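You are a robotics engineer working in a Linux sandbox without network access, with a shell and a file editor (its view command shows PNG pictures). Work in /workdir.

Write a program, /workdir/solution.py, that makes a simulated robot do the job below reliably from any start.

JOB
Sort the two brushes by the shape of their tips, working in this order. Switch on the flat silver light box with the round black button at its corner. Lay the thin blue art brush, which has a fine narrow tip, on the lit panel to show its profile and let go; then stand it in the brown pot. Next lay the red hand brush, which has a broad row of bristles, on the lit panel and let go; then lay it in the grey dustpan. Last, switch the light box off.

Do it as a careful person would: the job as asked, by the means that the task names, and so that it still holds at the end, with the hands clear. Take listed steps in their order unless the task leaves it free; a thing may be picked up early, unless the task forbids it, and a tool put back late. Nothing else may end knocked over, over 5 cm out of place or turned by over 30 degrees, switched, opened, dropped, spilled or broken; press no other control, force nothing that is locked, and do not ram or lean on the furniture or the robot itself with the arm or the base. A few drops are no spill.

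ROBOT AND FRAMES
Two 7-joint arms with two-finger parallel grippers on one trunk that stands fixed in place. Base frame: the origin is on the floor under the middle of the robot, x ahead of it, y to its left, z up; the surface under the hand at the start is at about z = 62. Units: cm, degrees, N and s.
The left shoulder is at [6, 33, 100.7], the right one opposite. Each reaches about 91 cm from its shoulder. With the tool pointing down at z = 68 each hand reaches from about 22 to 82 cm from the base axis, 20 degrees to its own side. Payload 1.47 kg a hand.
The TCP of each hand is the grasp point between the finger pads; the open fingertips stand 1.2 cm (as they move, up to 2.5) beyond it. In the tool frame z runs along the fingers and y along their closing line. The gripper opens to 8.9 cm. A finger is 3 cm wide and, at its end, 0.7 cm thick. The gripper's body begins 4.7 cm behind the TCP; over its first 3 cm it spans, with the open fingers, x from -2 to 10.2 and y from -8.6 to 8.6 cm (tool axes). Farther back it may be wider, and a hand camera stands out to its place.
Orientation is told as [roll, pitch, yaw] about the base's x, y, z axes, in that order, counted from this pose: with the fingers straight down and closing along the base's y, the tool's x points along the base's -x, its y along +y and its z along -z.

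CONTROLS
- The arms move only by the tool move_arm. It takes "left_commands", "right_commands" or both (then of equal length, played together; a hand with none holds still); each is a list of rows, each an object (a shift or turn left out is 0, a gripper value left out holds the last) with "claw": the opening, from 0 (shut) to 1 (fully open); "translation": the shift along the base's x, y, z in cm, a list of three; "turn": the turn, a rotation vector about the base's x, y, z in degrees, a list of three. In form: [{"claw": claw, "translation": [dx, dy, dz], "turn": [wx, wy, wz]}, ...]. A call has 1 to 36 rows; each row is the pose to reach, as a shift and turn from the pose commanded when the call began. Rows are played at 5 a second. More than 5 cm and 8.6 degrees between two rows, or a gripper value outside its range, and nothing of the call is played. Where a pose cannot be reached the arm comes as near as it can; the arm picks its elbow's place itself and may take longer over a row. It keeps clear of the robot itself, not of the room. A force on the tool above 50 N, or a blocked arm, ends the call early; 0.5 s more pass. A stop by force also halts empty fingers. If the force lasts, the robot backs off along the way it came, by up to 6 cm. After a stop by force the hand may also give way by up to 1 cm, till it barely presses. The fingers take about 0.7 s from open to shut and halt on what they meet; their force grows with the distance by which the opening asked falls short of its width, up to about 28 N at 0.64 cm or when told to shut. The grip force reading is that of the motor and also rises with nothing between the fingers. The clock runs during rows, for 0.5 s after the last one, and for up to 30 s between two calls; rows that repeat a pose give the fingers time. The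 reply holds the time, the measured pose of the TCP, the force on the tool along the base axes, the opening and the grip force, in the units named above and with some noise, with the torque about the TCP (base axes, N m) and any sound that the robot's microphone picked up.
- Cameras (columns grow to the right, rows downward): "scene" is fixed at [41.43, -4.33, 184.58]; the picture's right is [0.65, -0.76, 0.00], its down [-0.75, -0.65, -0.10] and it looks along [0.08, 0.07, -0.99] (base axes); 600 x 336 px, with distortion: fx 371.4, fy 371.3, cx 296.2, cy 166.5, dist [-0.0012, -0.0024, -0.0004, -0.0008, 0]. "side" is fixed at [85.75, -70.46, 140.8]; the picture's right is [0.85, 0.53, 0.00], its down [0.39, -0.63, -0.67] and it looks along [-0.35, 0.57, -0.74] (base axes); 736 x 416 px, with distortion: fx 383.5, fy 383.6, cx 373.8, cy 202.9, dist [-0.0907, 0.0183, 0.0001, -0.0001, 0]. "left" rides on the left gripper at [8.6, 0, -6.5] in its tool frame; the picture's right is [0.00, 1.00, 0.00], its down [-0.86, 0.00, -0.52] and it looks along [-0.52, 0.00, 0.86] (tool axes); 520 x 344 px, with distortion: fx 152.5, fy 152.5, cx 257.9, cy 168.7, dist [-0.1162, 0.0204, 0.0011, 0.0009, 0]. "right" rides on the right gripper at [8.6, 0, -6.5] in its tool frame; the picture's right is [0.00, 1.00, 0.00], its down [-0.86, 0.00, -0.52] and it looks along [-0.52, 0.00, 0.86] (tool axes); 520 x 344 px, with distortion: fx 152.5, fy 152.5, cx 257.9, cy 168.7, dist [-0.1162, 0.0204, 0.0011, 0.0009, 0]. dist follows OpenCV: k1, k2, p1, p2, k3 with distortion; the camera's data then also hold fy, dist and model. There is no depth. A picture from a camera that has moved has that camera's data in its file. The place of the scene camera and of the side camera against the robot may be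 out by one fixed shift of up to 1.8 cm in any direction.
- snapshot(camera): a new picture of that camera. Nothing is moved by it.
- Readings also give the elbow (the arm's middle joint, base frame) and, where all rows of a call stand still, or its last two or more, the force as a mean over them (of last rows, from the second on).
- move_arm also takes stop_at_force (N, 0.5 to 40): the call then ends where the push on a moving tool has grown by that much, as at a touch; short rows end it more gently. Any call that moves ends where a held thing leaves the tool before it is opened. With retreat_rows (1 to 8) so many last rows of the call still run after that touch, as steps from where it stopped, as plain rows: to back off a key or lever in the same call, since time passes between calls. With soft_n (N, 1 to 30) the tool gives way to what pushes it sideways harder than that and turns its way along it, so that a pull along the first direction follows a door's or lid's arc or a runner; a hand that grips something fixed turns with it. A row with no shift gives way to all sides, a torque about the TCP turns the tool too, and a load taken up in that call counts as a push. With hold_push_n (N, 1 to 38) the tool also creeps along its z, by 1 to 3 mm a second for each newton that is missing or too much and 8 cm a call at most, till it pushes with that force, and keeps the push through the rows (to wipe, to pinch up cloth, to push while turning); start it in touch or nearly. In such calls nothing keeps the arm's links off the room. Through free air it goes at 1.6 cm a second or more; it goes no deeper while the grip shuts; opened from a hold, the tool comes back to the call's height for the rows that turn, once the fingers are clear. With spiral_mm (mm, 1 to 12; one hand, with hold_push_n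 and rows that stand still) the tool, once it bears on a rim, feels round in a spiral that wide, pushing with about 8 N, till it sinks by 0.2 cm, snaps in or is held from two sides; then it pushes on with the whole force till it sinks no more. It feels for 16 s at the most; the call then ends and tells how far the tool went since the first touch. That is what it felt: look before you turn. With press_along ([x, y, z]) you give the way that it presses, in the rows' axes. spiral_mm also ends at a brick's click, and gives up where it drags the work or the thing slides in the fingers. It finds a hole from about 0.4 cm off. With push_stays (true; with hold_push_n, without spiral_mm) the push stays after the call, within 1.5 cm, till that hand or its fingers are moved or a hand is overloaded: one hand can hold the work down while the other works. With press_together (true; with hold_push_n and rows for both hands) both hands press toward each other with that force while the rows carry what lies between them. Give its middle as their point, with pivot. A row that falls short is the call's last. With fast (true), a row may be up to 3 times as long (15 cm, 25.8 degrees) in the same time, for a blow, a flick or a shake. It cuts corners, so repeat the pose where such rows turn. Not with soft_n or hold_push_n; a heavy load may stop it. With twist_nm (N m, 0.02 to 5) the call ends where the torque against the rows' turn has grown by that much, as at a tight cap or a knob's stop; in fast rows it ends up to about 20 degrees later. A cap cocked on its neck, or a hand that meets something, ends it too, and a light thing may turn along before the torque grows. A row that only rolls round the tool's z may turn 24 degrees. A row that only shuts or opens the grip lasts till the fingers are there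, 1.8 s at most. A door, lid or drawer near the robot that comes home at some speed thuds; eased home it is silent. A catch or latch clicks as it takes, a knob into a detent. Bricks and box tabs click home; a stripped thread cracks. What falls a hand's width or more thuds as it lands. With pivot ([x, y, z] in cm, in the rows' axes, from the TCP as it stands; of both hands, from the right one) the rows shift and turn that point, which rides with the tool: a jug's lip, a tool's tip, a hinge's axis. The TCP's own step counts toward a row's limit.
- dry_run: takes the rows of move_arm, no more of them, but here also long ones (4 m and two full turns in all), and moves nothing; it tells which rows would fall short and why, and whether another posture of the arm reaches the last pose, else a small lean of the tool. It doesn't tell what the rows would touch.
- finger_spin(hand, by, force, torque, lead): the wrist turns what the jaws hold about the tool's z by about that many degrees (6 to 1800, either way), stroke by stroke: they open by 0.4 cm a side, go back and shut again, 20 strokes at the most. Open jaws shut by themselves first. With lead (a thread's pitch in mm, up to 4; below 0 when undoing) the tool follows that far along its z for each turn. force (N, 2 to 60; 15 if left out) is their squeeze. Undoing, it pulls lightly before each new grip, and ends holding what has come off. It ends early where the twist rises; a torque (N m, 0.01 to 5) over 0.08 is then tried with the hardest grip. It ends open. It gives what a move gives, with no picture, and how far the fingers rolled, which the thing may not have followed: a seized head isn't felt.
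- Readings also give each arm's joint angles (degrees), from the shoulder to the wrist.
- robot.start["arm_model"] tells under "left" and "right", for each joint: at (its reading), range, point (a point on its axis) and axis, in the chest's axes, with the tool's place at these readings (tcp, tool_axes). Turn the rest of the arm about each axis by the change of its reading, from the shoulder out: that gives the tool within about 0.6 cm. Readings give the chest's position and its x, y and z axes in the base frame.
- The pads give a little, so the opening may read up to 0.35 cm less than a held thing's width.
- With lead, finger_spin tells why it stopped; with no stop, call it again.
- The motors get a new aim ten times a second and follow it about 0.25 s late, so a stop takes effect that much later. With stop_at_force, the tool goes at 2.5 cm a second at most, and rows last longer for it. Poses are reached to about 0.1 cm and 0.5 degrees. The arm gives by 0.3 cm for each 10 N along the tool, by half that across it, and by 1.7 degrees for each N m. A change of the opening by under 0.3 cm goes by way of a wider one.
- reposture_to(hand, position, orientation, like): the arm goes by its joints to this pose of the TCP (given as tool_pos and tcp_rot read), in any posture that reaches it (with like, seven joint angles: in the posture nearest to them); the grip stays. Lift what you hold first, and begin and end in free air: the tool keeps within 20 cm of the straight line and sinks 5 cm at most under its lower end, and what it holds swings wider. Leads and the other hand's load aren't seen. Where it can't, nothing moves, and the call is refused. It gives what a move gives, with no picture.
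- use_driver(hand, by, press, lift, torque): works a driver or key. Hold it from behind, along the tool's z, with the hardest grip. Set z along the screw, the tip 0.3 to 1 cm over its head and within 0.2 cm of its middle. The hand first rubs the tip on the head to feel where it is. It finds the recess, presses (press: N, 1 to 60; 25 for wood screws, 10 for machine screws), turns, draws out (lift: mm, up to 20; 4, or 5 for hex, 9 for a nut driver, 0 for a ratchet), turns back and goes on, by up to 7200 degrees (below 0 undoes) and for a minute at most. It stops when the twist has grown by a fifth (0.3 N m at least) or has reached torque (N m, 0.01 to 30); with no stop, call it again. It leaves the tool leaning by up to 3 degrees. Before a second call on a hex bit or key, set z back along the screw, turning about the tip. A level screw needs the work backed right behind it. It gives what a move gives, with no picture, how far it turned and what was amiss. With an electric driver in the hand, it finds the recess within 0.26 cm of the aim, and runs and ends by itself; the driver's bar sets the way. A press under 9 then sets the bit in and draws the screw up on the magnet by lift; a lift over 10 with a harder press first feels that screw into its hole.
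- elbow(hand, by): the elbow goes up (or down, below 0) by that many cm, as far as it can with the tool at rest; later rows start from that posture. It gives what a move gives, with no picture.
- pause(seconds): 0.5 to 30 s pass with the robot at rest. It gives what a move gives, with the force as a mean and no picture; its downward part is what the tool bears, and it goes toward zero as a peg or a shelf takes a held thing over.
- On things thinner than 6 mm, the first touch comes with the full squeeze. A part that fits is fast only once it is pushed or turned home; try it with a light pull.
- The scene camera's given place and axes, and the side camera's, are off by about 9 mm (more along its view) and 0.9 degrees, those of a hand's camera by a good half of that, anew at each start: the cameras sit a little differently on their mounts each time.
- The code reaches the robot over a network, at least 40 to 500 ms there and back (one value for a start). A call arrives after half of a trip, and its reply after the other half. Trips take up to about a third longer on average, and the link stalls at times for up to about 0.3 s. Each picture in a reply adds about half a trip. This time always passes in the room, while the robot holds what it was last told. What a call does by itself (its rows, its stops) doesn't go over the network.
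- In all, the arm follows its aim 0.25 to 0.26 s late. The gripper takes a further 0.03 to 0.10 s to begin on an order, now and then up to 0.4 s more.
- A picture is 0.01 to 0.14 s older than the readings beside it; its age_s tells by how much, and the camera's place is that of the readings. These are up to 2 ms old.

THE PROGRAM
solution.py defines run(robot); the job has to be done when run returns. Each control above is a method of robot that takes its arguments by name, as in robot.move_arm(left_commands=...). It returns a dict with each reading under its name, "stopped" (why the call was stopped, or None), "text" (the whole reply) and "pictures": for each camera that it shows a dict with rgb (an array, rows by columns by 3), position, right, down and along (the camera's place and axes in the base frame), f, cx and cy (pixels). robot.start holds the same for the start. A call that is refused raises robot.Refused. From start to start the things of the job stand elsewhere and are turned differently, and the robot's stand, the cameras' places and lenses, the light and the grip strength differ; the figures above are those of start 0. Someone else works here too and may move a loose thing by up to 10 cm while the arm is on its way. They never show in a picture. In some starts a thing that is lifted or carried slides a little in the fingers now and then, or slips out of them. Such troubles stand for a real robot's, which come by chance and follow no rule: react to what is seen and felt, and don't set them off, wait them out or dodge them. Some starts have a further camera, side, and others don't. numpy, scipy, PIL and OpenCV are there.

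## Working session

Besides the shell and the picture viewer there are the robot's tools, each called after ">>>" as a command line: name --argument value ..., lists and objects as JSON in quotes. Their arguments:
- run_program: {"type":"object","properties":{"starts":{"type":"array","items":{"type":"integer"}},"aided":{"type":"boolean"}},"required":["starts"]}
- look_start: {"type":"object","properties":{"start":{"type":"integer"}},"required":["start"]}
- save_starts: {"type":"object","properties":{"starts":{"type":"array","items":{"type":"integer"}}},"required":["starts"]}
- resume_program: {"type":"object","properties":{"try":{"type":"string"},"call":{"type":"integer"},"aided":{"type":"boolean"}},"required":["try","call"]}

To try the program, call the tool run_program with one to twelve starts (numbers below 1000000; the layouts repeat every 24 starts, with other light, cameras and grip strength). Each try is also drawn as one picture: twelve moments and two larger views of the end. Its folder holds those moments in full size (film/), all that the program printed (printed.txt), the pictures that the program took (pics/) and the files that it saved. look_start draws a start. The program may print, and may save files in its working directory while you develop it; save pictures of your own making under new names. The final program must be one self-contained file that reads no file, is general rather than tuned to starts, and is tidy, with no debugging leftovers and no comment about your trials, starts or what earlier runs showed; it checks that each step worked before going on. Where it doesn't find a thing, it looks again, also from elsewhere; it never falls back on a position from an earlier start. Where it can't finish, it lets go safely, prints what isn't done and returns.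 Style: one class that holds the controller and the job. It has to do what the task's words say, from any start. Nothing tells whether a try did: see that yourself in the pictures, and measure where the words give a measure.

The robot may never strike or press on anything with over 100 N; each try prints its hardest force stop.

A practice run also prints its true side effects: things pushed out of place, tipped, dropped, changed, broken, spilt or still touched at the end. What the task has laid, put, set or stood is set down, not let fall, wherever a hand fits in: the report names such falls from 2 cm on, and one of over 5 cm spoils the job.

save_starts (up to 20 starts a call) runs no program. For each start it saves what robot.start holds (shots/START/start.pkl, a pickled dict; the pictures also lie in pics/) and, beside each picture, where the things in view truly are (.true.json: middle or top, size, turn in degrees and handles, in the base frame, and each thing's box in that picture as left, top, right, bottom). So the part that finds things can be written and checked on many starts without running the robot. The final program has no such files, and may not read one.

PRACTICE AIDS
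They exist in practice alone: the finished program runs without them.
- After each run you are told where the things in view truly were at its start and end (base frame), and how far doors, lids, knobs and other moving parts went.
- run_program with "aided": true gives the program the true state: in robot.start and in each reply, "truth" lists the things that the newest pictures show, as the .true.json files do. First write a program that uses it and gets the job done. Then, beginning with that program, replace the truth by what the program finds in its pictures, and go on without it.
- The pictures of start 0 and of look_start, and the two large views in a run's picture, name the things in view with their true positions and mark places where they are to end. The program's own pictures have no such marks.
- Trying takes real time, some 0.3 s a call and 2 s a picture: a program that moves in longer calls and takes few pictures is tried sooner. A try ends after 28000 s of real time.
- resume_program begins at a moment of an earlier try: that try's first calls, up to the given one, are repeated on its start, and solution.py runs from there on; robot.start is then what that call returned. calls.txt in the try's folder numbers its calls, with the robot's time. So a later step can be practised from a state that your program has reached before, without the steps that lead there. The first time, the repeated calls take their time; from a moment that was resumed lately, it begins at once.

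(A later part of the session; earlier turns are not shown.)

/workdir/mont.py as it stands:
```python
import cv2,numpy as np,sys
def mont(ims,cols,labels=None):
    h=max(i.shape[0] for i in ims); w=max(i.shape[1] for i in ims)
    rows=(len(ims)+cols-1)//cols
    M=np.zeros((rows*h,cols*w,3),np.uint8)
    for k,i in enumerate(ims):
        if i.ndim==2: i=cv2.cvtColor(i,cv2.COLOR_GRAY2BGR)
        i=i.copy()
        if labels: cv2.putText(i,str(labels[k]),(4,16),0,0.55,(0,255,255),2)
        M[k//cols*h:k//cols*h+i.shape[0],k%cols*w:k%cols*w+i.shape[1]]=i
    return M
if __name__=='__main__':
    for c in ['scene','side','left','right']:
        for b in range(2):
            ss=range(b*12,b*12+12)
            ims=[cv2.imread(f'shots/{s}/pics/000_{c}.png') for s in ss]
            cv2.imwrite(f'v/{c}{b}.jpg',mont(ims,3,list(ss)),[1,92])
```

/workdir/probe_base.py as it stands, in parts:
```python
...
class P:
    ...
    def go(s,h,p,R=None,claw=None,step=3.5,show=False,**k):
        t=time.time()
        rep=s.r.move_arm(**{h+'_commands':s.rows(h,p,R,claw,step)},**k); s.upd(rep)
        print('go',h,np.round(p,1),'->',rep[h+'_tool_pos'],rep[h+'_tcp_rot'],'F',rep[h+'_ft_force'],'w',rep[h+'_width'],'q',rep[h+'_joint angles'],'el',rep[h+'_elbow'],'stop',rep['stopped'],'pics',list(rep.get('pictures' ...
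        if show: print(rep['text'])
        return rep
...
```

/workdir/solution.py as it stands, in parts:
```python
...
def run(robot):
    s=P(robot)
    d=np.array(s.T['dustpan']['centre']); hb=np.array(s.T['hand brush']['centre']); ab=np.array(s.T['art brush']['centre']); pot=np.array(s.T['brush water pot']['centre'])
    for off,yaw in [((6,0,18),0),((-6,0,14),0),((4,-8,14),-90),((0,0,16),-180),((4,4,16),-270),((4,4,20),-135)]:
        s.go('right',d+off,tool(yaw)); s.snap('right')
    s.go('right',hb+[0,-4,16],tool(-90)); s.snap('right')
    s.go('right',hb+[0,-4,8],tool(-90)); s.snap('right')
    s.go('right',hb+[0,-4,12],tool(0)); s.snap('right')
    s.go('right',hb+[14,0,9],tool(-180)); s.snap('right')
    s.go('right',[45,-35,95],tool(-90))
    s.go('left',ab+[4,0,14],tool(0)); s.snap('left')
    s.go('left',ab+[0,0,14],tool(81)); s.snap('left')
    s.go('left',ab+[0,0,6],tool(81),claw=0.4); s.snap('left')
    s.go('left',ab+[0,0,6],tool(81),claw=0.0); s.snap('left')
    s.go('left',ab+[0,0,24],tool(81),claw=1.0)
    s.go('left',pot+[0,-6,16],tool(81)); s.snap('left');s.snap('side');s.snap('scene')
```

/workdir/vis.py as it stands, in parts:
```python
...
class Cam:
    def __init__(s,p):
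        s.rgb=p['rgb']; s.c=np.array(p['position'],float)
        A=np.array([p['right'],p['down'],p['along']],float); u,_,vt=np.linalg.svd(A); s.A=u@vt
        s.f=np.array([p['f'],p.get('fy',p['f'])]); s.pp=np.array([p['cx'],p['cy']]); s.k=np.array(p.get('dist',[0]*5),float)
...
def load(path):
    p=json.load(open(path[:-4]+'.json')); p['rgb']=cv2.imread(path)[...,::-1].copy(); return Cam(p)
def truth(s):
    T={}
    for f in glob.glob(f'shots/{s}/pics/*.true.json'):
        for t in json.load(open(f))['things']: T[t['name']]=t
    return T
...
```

```bash
mkdir -p /workdir/src && cd /workdir && cat > src/10_head.py <<'E'
"""Sort two brushes by the shape of their tips, showing each on a light box first.

Units are cm and degrees in the base frame. A tool pose is [x, y, z, yaw, tilt]: yaw is the
heading that the hand camera faces, and a positive tilt swings the fingers toward it.
A thing's pose is [x, y, z of what it rests on, yaw].
"""
import itertools

import cv2
import numpy as np
from scipy.spatial.transform import Rotation

HANDS = ("left", "right")
DESK_Z = 62.0
FULL_OPENING = 8.9
TOOL_DOWN = np.diag([-1.0, 1.0, -1.0])
FINGERTIPS = np.array([[1.5, -4.8, 0.93], [1.5, 4.8, 0.93]])  # as the hand camera sees them, open

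BOX_HEIGHT = 2.2
BUTTON = np.array([-14.0, -16.5, 2.4])  # in the light box's frame
PANEL_MIDDLE = np.array([0.9, 0.0, BOX_HEIGHT])
PANEL_HALF = np.array([12.6, 18.5])
POT_RADIUS, POT_HEIGHT, POT_FLOOR = 3.8, 8.5, 0.7
PAN_FLOOR = 0.3
ART_HALF, ART_RADIUS = 11.25, 0.45  # the art brush's x points to its tip
SHAFT_MIDDLE = -3.2  # of its blue part
HAND_BRUSH_HALF = 14.2  # the hand brush's x points to its head, the dustpan's to its lip


class BrushSorter:
    """Finds the things with the cameras, plans on a model of the arms, and does the job."""

    def __init__(self, robot):
        self.robot = robot
        self.readings = dict(robot.start)
        self.arms = {hand: self.arm_model(hand) for hand in HANDS}
        self.shapes = self.make_shapes()
        self.camera_shift = {hand: np.zeros(3) for hand in HANDS}
        self.wood = {}
        self.rays = {}
        self.things = {}
        self.lamp = None
        self.walls = []
        self.load = {hand: np.zeros((0, 4)) for hand in HANDS}

    # ------------------------------------------------------------------ geometry

    @staticmethod
    def ramp(value, low, high):
        return np.clip((value - low) / (high - low), 0.0, 1.0)

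    @staticmethod
    def wrap(angle):
        return (angle + 180.0) % 360.0 - 180.0

    @staticmethod
    def grid(*axes):
        return np.stack(np.meshgrid(*axes, indexing="ij"), -1).reshape(-1, len(axes)).astype(float)

    @staticmethod
    def heading(yaw):
        angle = np.radians(yaw)
        return np.stack([np.cos(angle), np.sin(angle), np.zeros_like(angle)], -1)

    @staticmethod
    def to_base(pose, point):
        """Points of a thing's frame in the base frame."""
        pose, point = np.asarray(pose), np.asarray(point)
        cos, sin = np.cos(np.radians(pose[..., 3])), np.sin(np.radians(pose[..., 3]))
        return np.stack([pose[..., 0] + cos * point[..., 0] - sin * point[..., 1],
                         pose[..., 1] + sin * point[..., 0] + cos * point[..., 1],
                         pose[..., 2] + point[..., 2]], -1)

    @staticmethod
    def to_local(pose, point):
        """Points of the base frame in a thing's frame."""
        cos, sin = np.cos(np.radians(pose[3])), np.sin(np.radians(pose[3]))
        return (np.asarray(point) - pose[:3]) @ np.array([[cos, -sin, 0], [sin, cos, 0], [0, 0, 1]])

    @classmethod
    def tool_axes(cls, pose):
        """The tool's x, y and z as columns."""
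        pose = np.asarray(pose, float)
        ahead, tilt = cls.heading(pose[..., 3]), np.radians(pose[..., 4:5])
        up = np.array([0.0, 0.0, 1.0])
        x = -np.cos(tilt) * ahead - np.sin(tilt) * up
        z = np.sin(tilt) * ahead - np.cos(tilt) * up
        return np.stack([x, np.cross(z, x), z], -1)

E
cat > src/20_arm.py <<'E'
    # ------------------------------------------------------------------ model of the arms

    def arm_model(self, hand):
        model = self.robot.start["arm_model"][hand]
        chest = np.array(self.readings["chest position"])
        turn = np.array(self.readings["chest axes"])
        axes = np.array(model["axis"]) @ turn
        return {"at": np.array(model["at"]), "range": np.array(model["range"]),
                "points": np.array(model["point"]) @ turn + chest,
                "axes": axes / np.linalg.norm(axes, axis=1, keepdims=True),
                "tcp": np.array(model["tcp"]) @ turn + chest,
                "tool": (np.array(model["tool_axes"]) @ turn).T}

    def joints(self, hand):
        return np.array(self.readings[hand + "_joint angles"])

    def opening(self, hand):
        return self.readings[hand + "_width"]

    def measured(self, hand):
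        """The TCP's place and axes."""
        turn = Rotation.from_euler("xyz", self.readings[hand + "_tcp_rot"], degrees=True)
        return np.array(self.readings[hand + "_tool_pos"]), turn.as_matrix() @ TOOL_DOWN

    def pose(self, hand):
        _, pitch, yaw = self.readings[hand + "_tcp_rot"]
        return np.array([*self.readings[hand + "_tool_pos"], yaw, -pitch])

    def chain(self, hand, joints):
        """TCP, tool axes, and each joint's point and axis, for rows of joint angles."""
        arm = self.arms[hand]
        turn = np.tile(np.eye(3), (len(joints), 1, 1))
        shift = np.zeros((len(joints), 3))
        points, axes = [], []
        for point, axis, angle in zip(arm["points"], arm["axes"], np.radians(joints - arm["at"]).T):
            points.append(turn @ point + shift)
            axes.append(turn @ axis)
            cross = np.cross(np.eye(3), axis)
            angle = angle[:, None, None]
            turn = turn @ (np.eye(3) + np.sin(angle) * cross + (1 - np.cos(angle)) * (cross @ cross))
            shift = points[-1] - turn @ point
        return turn @ arm["tcp"] + shift, turn @ arm["tool"], np.stack(points, 1), np.stack(axes, 1)

    def follow(self, hand, joints, paths, swivel=1.0):
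        """Joint angles and misses along tool paths [path, step, 5], by least joint motion.

        That is how the arm itself moves; with swivel 0 the third joint is held still.
        """
        joints = np.tile(joints, (len(paths), 1)) if joints.ndim == 1 else joints
        ease = np.array([1, 1, swivel, 1, 1, 1, 1])
        trail, misses = [], []
        for goal in paths.transpose(1, 0, 2):
            goal_axes = self.tool_axes(goal)
            for _ in range(2):
                tcp, tool, points, axes = self.chain(hand, joints)
                twist = np.cross(tool, goal_axes, axis=1).sum(2) / 2
                error = np.hstack([goal[:, :3] - tcp, 30 * twist])
                rates = np.concatenate([np.cross(axes, tcp[:, None] - points), 30 * axes], 2) * ease[:, None]
                normal = rates.transpose(0, 2, 1) @ rates + np.eye(6)
                step = np.degrees(rates @ np.linalg.solve(normal, error[..., None]))[..., 0] * ease
                joints = joints + step / np.maximum(1, np.abs(step).max(1, keepdims=True) / 25)
            trail.append(joints)
            misses.append(np.linalg.norm(error, axis=1))
        return np.stack(trail, 1), np.stack(misses, 1)

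    @staticmethod
    def finger_reach(opening):
        """How far the fingertips stand beyond the TCP."""
        return np.sqrt(5.5 ** 2 - (opening / 2 - 0.9) ** 2) - 3.0

    def hand_balls(self, opening):
        """Balls [x, y, z, radius] that fill the gripper and its camera, in the tool frame."""
        tip, inner = self.finger_reach(opening), opening / 2
        finger = [(x, inner + 0.4, tip - 0.6, 0.55) for x in (-1, 0, 1)]
        finger += [(x, inner + 0.6, tip - back, 0.75) for x in (-0.8, 0.8) for back in (1.6, 2.7)]
        finger += [(x, inner + 1.1, tip - 4.1, 1.1) for x in (-0.6, 0.6)]
        finger += [(0, inner + 2.6, tip - 6.1, 1.5), (0, inner / 2 + 3.0, tip / 2 - 7.6, 1.7),
                   (0, inner / 2 + 1.2, tip / 2 - 6.4, 1.4), (0, 2.4, -10.6, 3.7)]
        body = [(0, 0, -15, 4.6), (-5, 0, -12, 3.6), (0, 0, -20, 5.0),
                (5, 0, -13, 2.0), (7, 0, -10.5, 1.8), (8.6, 0, -7.3, 2.6)]
        return np.array(finger + [(x, -y, z, r) for x, y, z, r in finger] + body)

    def arm_balls(self, hand, joints, carried):
        """Balls [row, ball, 4] that fill the arm's links, followed by those riding on the tool."""
        tcp, tool, points, _ = self.chain(hand, joints)
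        shoulder, elbow, wrist = points[:, 1], points[:, 3], points[:, 4]
        links = [shoulder + (elbow - shoulder) * part for part in (0, 0.35, 0.7)]
        links += [elbow + (wrist - elbow) * part for part in (0, 0.25, 0.5, 0.75, 1)]
        links += [tcp - 25 * tool[:, :, 2]]
        riding = tcp[:, None] + carried[:, :3] @ tool.transpose(0, 2, 1)
        middles = np.concatenate([np.stack(links, 1), riding], 1)
        radii = np.concatenate([[7.5] * 7 + [6.5, 6.0], carried[:, 3]])
        return np.dstack([middles, np.broadcast_to(radii, middles.shape[:2])])

    def present_balls(self, hand):
        carried = np.vstack([self.load[hand], self.hand_balls(self.opening(hand))])
        return self.arm_balls(hand, self.joints(hand)[None], carried)[0]

E
cat > src/30_vision.py <<'E'
    # ------------------------------------------------------------------ cameras

    @staticmethod
    def distort(view, x, y):
        k1, k2, p1, p2, k3 = view["dist"]
        square = x * x + y * y
        gain = 1 + square * (k1 + square * (k2 + square * k3))
        return (x * gain + 2 * p1 * x * y + p2 * (square + 2 * x * x),
                y * gain + 2 * p2 * x * y + p1 * (square + 2 * y * y))

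    def project(self, view, points):
        """Columns and rows of base-frame points; those behind the lens fall outside the picture."""
        seen = (points - view["origin"]).astype(np.float32) @ view["axes"].T.astype(np.float32)
        depth = np.maximum(seen[..., 2], 1e-3)
        x, y = np.clip(seen[..., 0] / depth, -3, 3), np.clip(seen[..., 1] / depth, -3, 3)
        x, y = self.distort(view, x, y)
        return x * view["f"][0] + view["centre"][0], y * view["f"][1] + view["centre"][1]

    def unproject(self, view, pixels):
        """Unit rays of pixels, in the camera's axes."""
        goal = (pixels - view["centre"]) / view["f"]
        plain = goal.copy()
        for _ in range(40):
            plain += 0.5 * (goal - np.stack(self.distort(view, plain[..., 0], plain[..., 1]), -1))
        rays = np.concatenate([plain, np.ones_like(plain[..., :1])], -1)
        return rays / np.linalg.norm(rays, axis=-1, keepdims=True)

    def lens(self, camera, picture):
        axes = np.array([picture["right"], picture["down"], picture["along"]], float)
        axes /= np.linalg.norm(axes, axis=1, keepdims=True)
        return {"camera": camera, "axes": axes,
                "origin": np.array(picture["position"]) + self.camera_shift.get(camera, np.zeros(3)) @ axes,
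                "f": (float(picture["f"]), float(picture.get("fy", picture["f"]))),
                "centre": (float(picture["cx"]), float(picture["cy"])),
                "dist": [float(k) for k in picture.get("dist", np.zeros(5))]}

    def snapshot(self, camera):
        return self.robot.snapshot(camera=camera)["pictures"][camera]

    def look(self, camera):
        return self.make_view(camera, self.snapshot(camera))

    def calibrate(self, hand, pictures):
        """Correct a hand camera's place by where it sees the open fingertips."""
        levels = [picture["rgb"].max(2).astype(np.float32) for picture in pictures]
        levels = [level / max(np.percentile(level[200:280, 140:380], 10), 1) for level in levels]
        for level in [np.max(levels, 0)] + levels:
            dark = cv2.morphologyEx((level[175:] < 1.55).astype(np.uint8), cv2.MORPH_OPEN, np.ones((3, 3)))
            labels = cv2.connectedComponents(dark)[1]
            tips = []
            for first, last in ((150, 230), (285, 365)):
                counts = np.bincount(labels[60:90, first:last].ravel(), minlength=2)
                rows, columns = np.nonzero(labels[:, first:last] == counts[1:].argmax() + 1)
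                if len(rows):
                    tips.append([first + columns[rows < rows.min() + 5].mean(), 175 + rows.min()])
            if len(tips) < 2 or abs(tips[0][1] - tips[1][1]) > 3 or tips[0][1] < 180:
                continue
            view = self.lens(hand, pictures[-1])
            tcp, tool = self.measured(hand)
            rays = self.unproject(view, np.array(tips)) @ view["axes"]
            across = np.eye(3) - rays[:, :, None] * rays[:, None]
            ends = tcp + FINGERTIPS @ tool.T
            shift = np.linalg.solve(across.sum(0), np.einsum("nij,nj->i", across, ends)) - view["origin"]
            if np.linalg.norm(shift) < 2.5:
                self.camera_shift[hand] += view["axes"] @ shift
                return

    def unhidden(self, view, rays):
        """Which rays pass the arms and what they hold."""
        clear = np.ones(rays.shape[:2], bool)
        for hand in HANDS:
            balls = self.present_balls(hand)
            own = hand == view["camera"]
            for *middle, radius in balls[9:-3] if own else balls:
                offset = middle - view["origin"]
                room = offset @ offset - (radius + (0.2 if own else 1.0)) ** 2
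                if room > 0:
                    clear &= rays @ offset < np.sqrt(room)
        return clear

    def wood_tone(self, camera, tones):
        """The desk's log colour, against which all colours are judged whatever the light."""
        wood = self.wood.get(camera, np.log([141.0, 124.0, 107.0]))
        for slack in (0.14, 0.09, 0.06):
            change = tones - wood
            alike = (np.abs(np.diff(change, axis=1)) < slack * 0.6).all(1) & (np.abs(change[:, 1]) < 0.7)
            alike &= tones[:, 0] - tones[:, 2] > 0.12
            if alike.sum() > 60:
                wood = np.median(tones[alike], 0)
        self.wood[camera] = wood
        return wood

    def make_view(self, camera, picture):
        """A picture with its lens and, for each colour, a map from -1 (no) over 0 (hidden) to 1."""
        view = self.lens(camera, picture)
        rgb = picture["rgb"]
        height, width = rgb.shape[:2]
        if camera not in self.rays:
            pixels = np.stack(np.meshgrid(np.arange(1.0, width, 3), np.arange(1.0, height, 3)), -1)
            self.rays[camera] = self.unproject(view, pixels)
        rays = self.rays[camera] @ view["axes"]
        clear = self.unhidden(view, rays)
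        ground = view["origin"] + rays * (view["origin"][2] - DESK_Z) / np.maximum(-rays[..., 2:], 1e-3)
        on_desk = clear & (ground[..., 0] > 25) & (np.hypot(ground[..., 0], ground[..., 1]) < 105)
        tone = np.log(cv2.GaussianBlur(rgb.astype(np.float32), (0, 0), 0.6) + 3)
        tone -= self.wood_tone(camera, tone[1::3, 1::3][on_desk]).astype(np.float32)
        light = tone.mean(2)
        red_green, green_blue = tone[..., 0] - tone[..., 1], tone[..., 1] - tone[..., 2]
        warmth = red_green + green_blue
        ramp = self.ramp
        white = ramp(rgb.min(2).astype(np.float32), 235, 250)
        neutral = np.maximum(ramp(-warmth, 0.10, 0.28), white)
        colours = {
            "wood": ramp(-np.abs(warmth), -0.28, -0.10) * ramp(-red_green, -0.25, -0.12) * ramp(light, -0.7, -0.4),
            "silver": neutral * ramp(light, -0.35, -0.1),
            "grey": neutral * ramp(-light, -0.3, -0.1) * ramp(light, -1.0, -0.6),
            "black": ramp(-light, 0.45, 0.95) * ramp(-red_green, -0.3, -0.1),
            "dark": ramp(-light, -0.05, 0.65),
            "red": ramp(red_green, 0.35, 0.75),
            "maroon": ramp(red_green, 0.05, 0.2) * ramp(-green_blue, 0.0, 0.1),
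            "brown": ramp(green_blue, 0.05, 0.2) * ramp(red_green, -0.02, 0.08),
            "cool": ramp(-warmth, 0.0, 0.8) * (1 - white),
            "blue": ramp(-green_blue, 0.22, 0.42) * ramp(-warmth, 0.3, 0.5),
            "white": white,
        }
        seen = np.kron(clear, np.ones((3, 3), np.float32))
        seen = cv2.copyMakeBorder(seen, 0, 3, 0, 3, cv2.BORDER_REPLICATE)[:height, :width]
        view["maps"] = {name: (2 * value - 1).astype(np.float32) * seen for name, value in colours.items()}
        view["maps"].update(seen=np.ascontiguousarray(seen), tone=tone)
        return view

    def sample(self, view, points, *names):
        """The named maps' values where base-frame points appear."""
        columns, rows = self.project(view, points)
        count = columns.size
        block = [np.resize(axis.astype(np.float32), (count // 1024 + 1, 1024)) for axis in (columns, rows)]
        values = [cv2.remap(view["maps"][name], *block, cv2.INTER_LINEAR) for name in names]
        values = [v.reshape(-1, *v.shape[2:])[:count].reshape(columns.shape + v.shape[2:]) for v in values]
        return values[0] if len(names) == 1 else values

    # ------------------------------------------------------------------ finding things

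    def make_shapes(self):
        """For each thing: search steps (cm, degrees), its turn of symmetry, and its coloured parts.

        A part is (colour, weight, points); a weight below 0 says that the colour is absent there.
        """
        grid, span = self.grid, np.linspace

        def ring(radius, z, count=16):
            return radius * self.heading(np.arange(count) * 360 / count) + [0, 0, z]

        def frame(x, y, z):
            return np.vstack([grid([-x, x], span(-y, y, 14), z), grid(span(-x, x, 11), [-y, y], z)])

        shaft = span(-7.5, 7.5, 14)
        head, handle = span(-0.5, 13.4, 10), span(-13.4, -2.5, 8)
        shapes = {
            "light box": (2.0, 6, 180, [
                ("silver", 3, np.vstack([frame(15.3, 20.3, 2.2), frame(8, 12, 2.2)[::3]])),
                ("wood", 1, frame(17.8, 22.8, 1.0)), ("silver", -2, frame(17.0, 22.0, 1.5))]),
            "button": (0.3, 360, 360, [
                ("dark", 1, np.vstack([ring(0.55, 0, 8), ring(0.25, 0, 4)])), ("dark", -1, ring(1.3, 0))]),
            "art brush": (0.4, 3, 180, [
                ("cool", 3, grid(shaft, 0, ART_RADIUS)), ("blue", 2, grid(shaft, 0, ART_RADIUS)),
                ("cool", -3, grid(shaft, [-1.0, 1.0], ART_RADIUS)),
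                ("blue", -0.5, grid([-9.2, -8.6, 8.6, 9.2], 0, ART_RADIUS))]),
            "hand brush": (0.8, 5, 360, [
                ("red", 3, grid(head, [-1.1, 0, 1.1], 6.4)), ("red", 2, grid(handle, [-0.4, 0.4], 6.4)),
                ("red", -2, grid(head, [-2.6, 2.6], 6.4)), ("red", -2, grid(handle, [-1.7, 1.7], 6.4)),
                ("red", -1, grid([-14.9, 14.9], [-0.5, 0.5], 6.4)),
                ("wood", -1, grid(span(1, 11, 6), 0, [2, 3.5]))]),
            "fallen brush": (0.8, 5, 360, [
                ("red", 3, grid(head, 0, 2.0)), ("red", 3, grid(handle, [-0.4, 0.4], 1.8)),
                ("red", -2, grid(head, [-2.8, 2.8], 2.0)), ("red", -2, grid(handle, [-1.8, 1.8], 1.8)),
                ("red", -1, grid([-14.9, 14.9], [-0.5, 0.5], 1.8))]),
            "pot": (0.8, 360, 360, [
                ("brown", 2, np.vstack([ring(2.7, z, 8) for z in (1, 3, 5)])), ("brown", 2, ring(3.2, 8.2)),
                ("brown", -2, ring(4.5, 8.5)), ("brown", -1, ring(4.3, 0.3))]),
            "dustpan": (1.2, 5, 360, [
                ("grey", 2, grid([1, 5, 9], span(-9, 9, 5), 0.3)), ("grey", 1, grid(12.2, span(-10, 10, 9), 0.3)),
                ("black", 3, grid([13.7, 16.5], span(-11.3, 11.3, 9), 0.3)),
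                ("black", -1, grid(17.9, span(-11, 11, 9), 0)),
                ("black", -1, grid([15.5, 16.7], [-13.0, 13.0], 0)),
                ("grey", 1, grid(span(-15, -6, 6), 0, 5.3)),
                ("wood", 1, grid(span(-15, -9, 4), [-2.5, 2.5], 5.3))]),
        }
        return shapes

    def agreement(self, view, parts, poses):
        """How well a thing at these poses explains the picture (-1 to 1), and the share in sight."""
        total = sum(abs(weight) for _, weight, _ in parts)
        score, share = 0.0, 0.0
        for colour, weight, points in parts:
            value, seen = self.sample(view, self.to_base(poses[:, None], points), colour, "seen")
            score = score + weight * value.mean(1) / total
            share = share + abs(weight) * seen.mean(1) / total
        return score, share

    def match(self, view, name, middle, radius):
        """The pose within a radius that best explains the picture: (pose, score, share in sight)."""
        step, turn, symmetry, parts = self.shapes[name]
        offsets = self.grid(*[np.arange(-radius, radius + step / 2, step)] * 2, 0)
        places = middle[:3] + offsets[np.linalg.norm(offsets, axis=1) <= radius + step]
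        places = places[self.within_room(places)]
        if not len(places):
            return np.append(middle[:3], 0), -1.0, 0.0
        colour, _, points = parts[0]
        promise = self.sample(view, places + [0, 0, points[:, 2].mean()], colour)
        places = places[np.argsort(-promise)[:1000]]
        yaws = np.arange(0, symmetry, turn)
        poses = np.column_stack([np.repeat(places, len(yaws), 0), np.tile(yaws, len(places))])
        sparse = [(colour, weight, points[::1 + len(points) // 20]) for colour, weight, points in parts]
        scores = self.agreement(view, sparse, poses)[0]
        around = np.arange(-2, 3) / 2
        nudges = self.grid(around * step, around * step, 0, around * turn if turn < 360 else 0)
        found = []
        for _ in range(4):
            pose = poses[scores.argmax()]
            alike = np.abs(self.wrap(poses[:, 3] - pose[3])) < 20
            scores[alike & (np.linalg.norm(poses[:, :2] - pose[:2], axis=1) < 4 * step)] = -1
            for scale in (1.5, 1.0, 0.5, 0.3):
                trials = pose + nudges * scale
                value = self.agreement(view, parts, trials)[0]
                weight = np.exp((value - value.max()) / 0.004)
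                pose = weight @ trials / weight.sum()
            score, share = self.agreement(view, parts, pose[None])
            found.append((pose, float(score[0]), float(share[0])))
        return max(found, key=lambda hit: hit[1])

    def within_room(self, places):
        inside = (places[:, 0] > 12) & (np.hypot(places[:, 0], places[:, 1]) < 110)
        for point, normal in self.walls:
            inside &= (places - point) @ normal > 4
        return inside

    def face_box(self, view, pose):
        """Turn a light box's outline so that its button is at the right corner."""
        hits = []
        for turn in (0, 180):
            turned = pose + [0, 0, 0, turn]
            hits.append((self.match(view, "button", self.to_base(turned, BUTTON), 2.0)[1], turned))
        score, turned = max(hits, key=lambda hit: hit[0])
        return turned if score > 0.35 else None

    def face_art_brush(self, view, shaft):
        """The art brush's pose from that of its blue shaft: ferrule and hairs stand out at one end."""
        contrast = []
        for side in (1, -1):
            points = self.grid(side * np.linspace(8.8, 13.5, 10), [-1.1, -0.2, 0, 0.2, 1.1], ART_RADIUS)
            tone, seen = self.sample(view, self.to_base(shaft, points).reshape(10, 5, 3), "tone", "seen")
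            steps = np.linalg.norm(tone[:, 1:4, None] - tone[:, None, [0, 4]], axis=3).min(2).max(1)
            contrast.append(np.mean(np.where(seen.min(1) > 0.9, np.minimum(steps, 0.4), 0.15)))
        shaft = shaft + [0, 0, 0, 0 if contrast[0] >= contrast[1] else 180]
        return np.append(self.to_base(shaft, [-SHAFT_MIDDLE, 0, 0]), shaft[3])

E
cat > tv.py <<'E'
import sys,time,pickle,glob,json,types,numpy as np,cv2
from vis import truth,mont
src=''.join(open(f).read() for f in sorted(glob.glob('src/[1-3]*.py')))
M=types.ModuleType('m'); exec(src,M.__dict__)
class R:
    def __init__(s,st): s.start=st
def true_poses(T):
    o={}
    if 'light box top' in T:
        t=T['light box top']; a=np.radians(t['yaw']+90); o['light box']=np.array([t['top'][0]-.9*np.cos(a),t['top'][1]-.9*np.sin(a),62,t['yaw']+90])
    for n,k in(('art brush','art brush'),('hand brush','hand brush'),('pot','brush water pot'),('dustpan','dustpan')):
        if k in T: o[n]=np.array([*T[k]['centre'][:2],T[k]['foot_top_z'][0],T[k]['yaw']])
    return o
if __name__=='__main__':
    np.set_printoptions(precision=2,suppress=True,linewidth=220)
    res=[]
    for s in range(int(sys.argv[1]),int(sys.argv[2])):
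        st=pickle.load(open(f'shots/{s}/start.pkl','rb')); B=M.BrushSorter(R(st)); P=true_poses({**truth(s%24),**truth(s)})
        for h in('left','right'): B.calibrate(h,[st['pictures'][h]])
        bx=P['light box']
        for c in('scene','left','right'):
            v=B.make_view(c,st['pictures'][c])
            for n in P:
                B.walls=[] if n=='light box' else [(B.to_base(bx,[0,52,0]),-B.heading(bx[3]+90)),(B.to_base(bx,[0,-60,0]),B.heading(bx[3]+90)),(B.to_base(bx,[40,0,0]),-B.heading(bx[3]))]
                t=time.time(); p,sc,sh=B.match(v,n,np.array([45,0,62.]),95)
                if n=='light box':
                    q=B.face_box(v,p); p=p+[0,0,0,90] if q is None else q
                if n=='art brush': p=B.face_art_brush(v,p)
                e=np.linalg.norm((p-P[n])[:2]); a=0 if n=='pot' else abs(B.wrap(p[3]-P[n][3]))
                res.append((s,c,n,e,a,sc,sh,time.time()-t))
    pickle.dump(res,open(f'res{sys.argv[1]}.pkl','wb'))
E
cat > tvs.py <<'E'
import pickle,glob,numpy as np
np.set_printoptions(precision=2,suppress=True,linewidth=220)
res=sum((pickle.load(open(f,'rb')) for f in glob.glob('res*.pkl')),[])
for n in sorted({r[2] for r in res}):
    for c in('scene','left','right'):
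        a=np.array([r[3:]+(r[0],) for r in res if r[1]==c and r[2]==n]); ok=(a[:,0]<(5 if c=='scene' else 2.5))&(a[:,1]<12)
        print(n,c,'ok %d/%d'%(ok.sum(),len(a)),'err',np.percentile(a[ok,0],[50,90]),'ang',np.percentile(a[ok,1],[50,90]),'score',np.percentile(a[ok,2],[0,10,50]),'q',np.percentile(a[ok,2]/a[ok,3],[0,10,50]),'t %.2f'%a[:,4].mean())
        print('     bad:',' '.join('%d(e%.0f a%.0f s%.2f/%.2f)'%(r[5],*r[:4]) for r in a[~ok][:12]))
E
time (python3 tv.py 0 16 & python3 tv.py 16 32; wait); python3 tvs.py
```

```text
art brush scene ok 19/32 err [1.83 3.34] ang [0.68 1.32] score [0.22 0.27 0.48] q [0.22 0.29 0.54] t 0.23
     bad: 16(e80 a127 s0.00/0.57) 17(e0 a177 s0.32/0.58) 19(e27 a91 s-0.11/1.00) 22(e4 a180 s0.14/1.00) 25(e3 a179 s0.36/0.63) 26(e4 a180 s0.15/1.00) 29(e3 a179 s0.19/1.00) 31(e28 a92 s0.07/0.17) 0(e1 a179 s0.31/0.61) 1(e78 a78 s-0.03/1.00) 4(e28 a29 s0.02/0.12) 5(e2 a179 s0.41/0.66)
art brush left ok 28/32 err [1.01 1.74] ang [0.4  0.68] score [0.29 0.4  0.64] q [0.29 0.4  0.64] t 0.24
     bad: 29(e3 a0 s0.70/1.00) 6(e3 a180 s0.19/1.00) 9(e72 a122 s-0.12/1.00) 11(e3 a0 s0.43/1.00)
art brush right ok 26/32 err [1.17 2.  ] ang [0.55 1.19] score [0.27 0.34 0.5 ] q [0.29 0.36 0.53] t 0.23
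     bad: 17(e3 a0 s0.53/1.00) 21(e1 a171 s0.18/0.20) 23(e3 a0 s0.47/1.00) 0(e3 a179 s0.40/1.00) 4(e24 a133 s0.18/0.18) 15(e18 a140 s-0.02/1.00)
dustpan scene ok 32/32 err [1.72 2.6 ] ang [0.5  1.79] score [0.61 0.78 0.97] q [0.88 0.93 0.99] t 0.30
     bad: 
dustpan left ok 31/32 err [0.89 1.7 ] ang [0.91 1.59] score [0.34 0.62 0.8 ] q [0.63 0.67 0.82] t 0.31
     bad: 21(e10 a70 s0.28/0.49)
dustpan right ok 31/32 err [0.69 1.19] ang [0.45 1.07] score [0.53 0.67 0.94] q [0.53 0.81 0.95] t 0.30
     bad: 4(e45 a24 s0.18/0.45)
hand brush scene ok 32/32 err [1.69 2.44] ang [0.8  1.59] score [0.6  0.74 0.93] q [0.73 0.87 0.93] t 0.32
     bad: 
hand brush left ok 32/32 err [1.02 1.42] ang [0.74 1.92] score [0.77 0.83 0.88] q [0.77 0.83 0.88] t 0.32
     bad: 
hand brush right ok 32/32 err [0.38 0.74] ang [0.59 1.85] score [0.79 0.85 0.91] q [0.79 0.85 0.92] t 0.32
     bad: 
light box scene ok 32/32 err [1.53 2.67] ang [0.5  0.88] score [0.76 0.78 0.88] q [0.85 0.91 1.  ] t 0.11
     bad: 
light box left ok 32/32 err [0.52 1.01] ang [0.17 0.75] score [0.65 0.7  0.77] q [0.75 0.81 0.87] t 0.10
     bad: 
light box right ok 31/32 err [0.87 1.13] ang [0.2  0.89] score [0.52 0.65 0.77] q [0.58 0.77 0.84] t 0.10
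     bad: 4(e84 a134 s0.16/0.16)
pot scene ok 27/32 err [1.65 3.13] ang [0. 0.] score [0.16 0.49 0.63] q [0.32 0.55 0.65] t 0.01
     bad: 16(e83 a0 s0.15/0.17) 25(e94 a0 s0.15/0.16) 31(e19 a0 s0.19/0.24) 0(e98 a0 s0.24/1.00) 9(e75 a0 s0.24/0.26)
pot left ok 32/32 err [0.28 0.52] ang [0. 0.] score [0.54 0.62 0.67] q [0.54 0.62 0.67] t 0.01
     bad: 
pot right ok 20/32 err [1.02 1.53] ang [0. 0.] score [0.18 0.2  0.58] q [0.2  0.59 0.69] t 0.01
     bad: 16(e3 a0 s0.36/0.52) 19(e70 a0 s0.13/0.13) 21(e74 a0 s0.12/0.12) 22(e88 a0 s0.18/1.00) 23(e4 a0 s0.28/0.52) 25(e70 a0 s0.12/0.14) 31(e3 a0 s0.26/0.52) 0(e6 a0 s0.16/0.44) 5(e86 a0 s0.22/1.00) 11(e3 a0 s0.15/0.18) 13(e3 a0 s0.74/1.00) 14(e65 a0 s0.13/0.13)
real	0m48.901s
user	1m32.104s
sys	0m4.332s
```

```bash
cd /workdir; ls; cat src/10_head.py src/20_arm.py
```

```text
kin.py
mont.py
pics
probe_base.py
res0.pkl
res16.pkl
runs
shots
solution.py
src
start0
tab.py
tv.py
tvs.py
v
vis.py
"""Sort two brushes by the shape of their tips, showing each on a light box first.

Units are cm and degrees in the base frame. A tool pose is [x, y, z, yaw, tilt]: yaw is the
heading that the hand camera faces, and a positive tilt swings the fingers toward it.
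A thing's pose is [x, y, z of what it rests on, yaw].
"""
import itertools

import cv2
import numpy as np
from scipy.spatial.transform import Rotation

HANDS = ("left", "right")
DESK_Z = 62.0
FULL_OPENING = 8.9
TOOL_DOWN = np.diag([-1.0, 1.0, -1.0])
FINGERTIPS = np.array([[1.5, -4.8, 0.93], [1.5, 4.8, 0.93]])  # as the hand camera sees them, open

BOX_HEIGHT = 2.2
BUTTON = np.array([-14.0, -16.5, 2.4])  # in the light box's frame
PANEL_MIDDLE = np.array([0.9, 0.0, BOX_HEIGHT])
PANEL_HALF = np.array([12.6, 18.5])
POT_RADIUS, POT_HEIGHT, POT_FLOOR = 3.8, 8.5, 0.7
PAN_FLOOR = 0.3
ART_HALF, ART_RADIUS = 11.25, 0.45  # the art brush's x points to its tip
SHAFT_MIDDLE = -3.2  # of its blue part
HAND_BRUSH_HALF = 14.2  # the hand brush's x points to its head, the dustpan's to its lip


class BrushSorter:
    """Finds the things with the cameras, plans on a model of the arms, and does the job."""

    def __init__(self, robot):
        self.robot = robot
        self.readings = dict(robot.start)
        self.arms = {hand: self.arm_model(hand) for hand in HANDS}
        self.shapes = self.make_shapes()
        self.camera_shift = {hand: np.zeros(3) for hand in HANDS}
        self.wood = {}
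        self.rays = {}
        self.things = {}
        self.lamp = None
        self.walls = []
        self.load = {hand: np.zeros((0, 4)) for hand in HANDS}

    # ------------------------------------------------------------------ geometry

    @staticmethod
    def ramp(value, low, high):
        return np.clip((value - low) / (high - low), 0.0, 1.0)

    @staticmethod
    def wrap(angle):
        return (angle + 180.0) % 360.0 - 180.0

    @staticmethod
    def grid(*axes):
        return np.stack(np.meshgrid(*axes, indexing="ij"), -1).reshape(-1, len(axes)).astype(float)

    @staticmethod
    def heading(yaw):
        angle = np.radians(yaw)
        return np.stack([np.cos(angle), np.sin(angle), np.zeros_like(angle)], -1)

    @staticmethod
    def to_base(pose, point):
        """Points of a thing's frame in the base frame."""
        pose, point = np.asarray(pose), np.asarray(point)
        cos, sin = np.cos(np.radians(pose[..., 3])), np.sin(np.radians(pose[..., 3]))
        return np.stack([pose[..., 0] + cos * point[..., 0] - sin * point[..., 1],
                         pose[..., 1] + sin * point[..., 0] + cos * point[..., 1],
                         pose[..., 2] + point[..., 2]], -1)

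    @staticmethod
    def to_local(pose, point):
        """Points of the base frame in a thing's frame."""
        cos, sin = np.cos(np.radians(pose[3])), np.sin(np.radians(pose[3]))
        return (np.asarray(point) - pose[:3]) @ np.array([[cos, -sin, 0], [sin, cos, 0], [0, 0, 1]])

    @classmethod
    def tool_axes(cls, pose):
        """The tool's x, y and z as columns."""
        pose = np.asarray(pose, float)
        ahead, tilt = cls.heading(pose[..., 3]), np.radians(pose[..., 4:5])
        up = np.array([0.0, 0.0, 1.0])
        x = -np.cos(tilt) * ahead - np.sin(tilt) * up
        z = np.sin(tilt) * ahead - np.cos(tilt) * up
        return np.stack([x, np.cross(z, x), z], -1)

    # ------------------------------------------------------------------ model of the arms

    def arm_model(self, hand):
        model = self.robot.start["arm_model"][hand]
        chest = np.array(self.readings["chest position"])
        turn = np.array(self.readings["chest axes"])
        axes = np.array(model["axis"]) @ turn
        return {"at": np.array(model["at"]), "range": np.array(model["range"]),
                "points": np.array(model["point"]) @ turn + chest,
                "axes": axes / np.linalg.norm(axes, axis=1, keepdims=True),
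                "tcp": np.array(model["tcp"]) @ turn + chest,
                "tool": (np.array(model["tool_axes"]) @ turn).T}

    def joints(self, hand):
        return np.array(self.readings[hand + "_joint angles"])

    def opening(self, hand):
        return self.readings[hand + "_width"]

    def measured(self, hand):
        """The TCP's place and axes."""
        turn = Rotation.from_euler("xyz", self.readings[hand + "_tcp_rot"], degrees=True)
        return np.array(self.readings[hand + "_tool_pos"]), turn.as_matrix() @ TOOL_DOWN

    def pose(self, hand):
        _, pitch, yaw = self.readings[hand + "_tcp_rot"]
        return np.array([*self.readings[hand + "_tool_pos"], yaw, -pitch])

    def chain(self, hand, joints):
        """TCP, tool axes, and each joint's point and axis, for rows of joint angles."""
        arm = self.arms[hand]
        turn = np.tile(np.eye(3), (len(joints), 1, 1))
        shift = np.zeros((len(joints), 3))
        points, axes = [], []
        for point, axis, angle in zip(arm["points"], arm["axes"], np.radians(joints - arm["at"]).T):
            points.append(turn @ point + shift)
            axes.append(turn @ axis)
            cross = np.cross(np.eye(3), axis)
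            angle = angle[:, None, None]
            turn = turn @ (np.eye(3) + np.sin(angle) * cross + (1 - np.cos(angle)) * (cross @ cross))
            shift = points[-1] - turn @ point
        return turn @ arm["tcp"] + shift, turn @ arm["tool"], np.stack(points, 1), np.stack(axes, 1)

    def follow(self, hand, joints, paths, swivel=1.0):
        """Joint angles and misses along tool paths [path, step, 5], by least joint motion.

        That is how the arm itself moves; with swivel 0 the third joint is held still.
        """
        joints = np.tile(joints, (len(paths), 1)) if joints.ndim == 1 else joints
        ease = np.array([1, 1, swivel, 1, 1, 1, 1])
        trail, misses = [], []
        for goal in paths.transpose(1, 0, 2):
            goal_axes = self.tool_axes(goal)
            for _ in range(2):
                tcp, tool, points, axes = self.chain(hand, joints)
                twist = np.cross(tool, goal_axes, axis=1).sum(2) / 2
                error = np.hstack([goal[:, :3] - tcp, 30 * twist])
                rates = np.concatenate([np.cross(axes, tcp[:, None] - points), 30 * axes], 2) * ease[:, None]
                normal = rates.transpose(0, 2, 1) @ rates + np.eye(6)
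                step = np.degrees(rates @ np.linalg.solve(normal, error[..., None]))[..., 0] * ease
                joints = joints + step / np.maximum(1, np.abs(step).max(1, keepdims=True) / 25)
            trail.append(joints)
            misses.append(np.linalg.norm(error, axis=1))
        return np.stack(trail, 1), np.stack(misses, 1)

    @staticmethod
    def finger_reach(opening):
        """How far the fingertips stand beyond the TCP."""
        return np.sqrt(5.5 ** 2 - (opening / 2 - 0.9) ** 2) - 3.0

    def hand_balls(self, opening):
        """Balls [x, y, z, radius] that fill the gripper and its camera, in the tool frame."""
        tip, inner = self.finger_reach(opening), opening / 2
        finger = [(x, inner + 0.4, tip - 0.6, 0.55) for x in (-1, 0, 1)]
        finger += [(x, inner + 0.6, tip - back, 0.75) for x in (-0.8, 0.8) for back in (1.6, 2.7)]
        finger += [(x, inner + 1.1, tip - 4.1, 1.1) for x in (-0.6, 0.6)]
        finger += [(0, inner + 2.6, tip - 6.1, 1.5), (0, inner / 2 + 3.0, tip / 2 - 7.6, 1.7),
                   (0, inner / 2 + 1.2, tip / 2 - 6.4, 1.4), (0, 2.4, -10.6, 3.7)]
        body = [(0, 0, -15, 4.6), (-5, 0, -12, 3.6), (0, 0, -20, 5.0),
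                (5, 0, -13, 2.0), (7, 0, -10.5, 1.8), (8.6, 0, -7.3, 2.6)]
        return np.array(finger + [(x, -y, z, r) for x, y, z, r in finger] + body)

    def arm_balls(self, hand, joints, carried):
        """Balls [row, ball, 4] that fill the arm's links, followed by those riding on the tool."""
        tcp, tool, points, _ = self.chain(hand, joints)
        shoulder, elbow, wrist = points[:, 1], points[:, 3], points[:, 4]
        links = [shoulder + (elbow - shoulder) * part for part in (0, 0.35, 0.7)]
        links += [elbow + (wrist - elbow) * part for part in (0, 0.25, 0.5, 0.75, 1)]
        links += [tcp - 25 * tool[:, :, 2]]
        riding = tcp[:, None] + carried[:, :3] @ tool.transpose(0, 2, 1)
        middles = np.concatenate([np.stack(links, 1), riding], 1)
        radii = np.concatenate([[7.5] * 7 + [6.5, 6.0], carried[:, 3]])
        return np.dstack([middles, np.broadcast_to(radii, middles.shape[:2])])

    def present_balls(self, hand):
        carried = np.vstack([self.load[hand], self.hand_balls(self.opening(hand))])
        return self.arm_balls(hand, self.joints(hand)[None], carried)[0]
```

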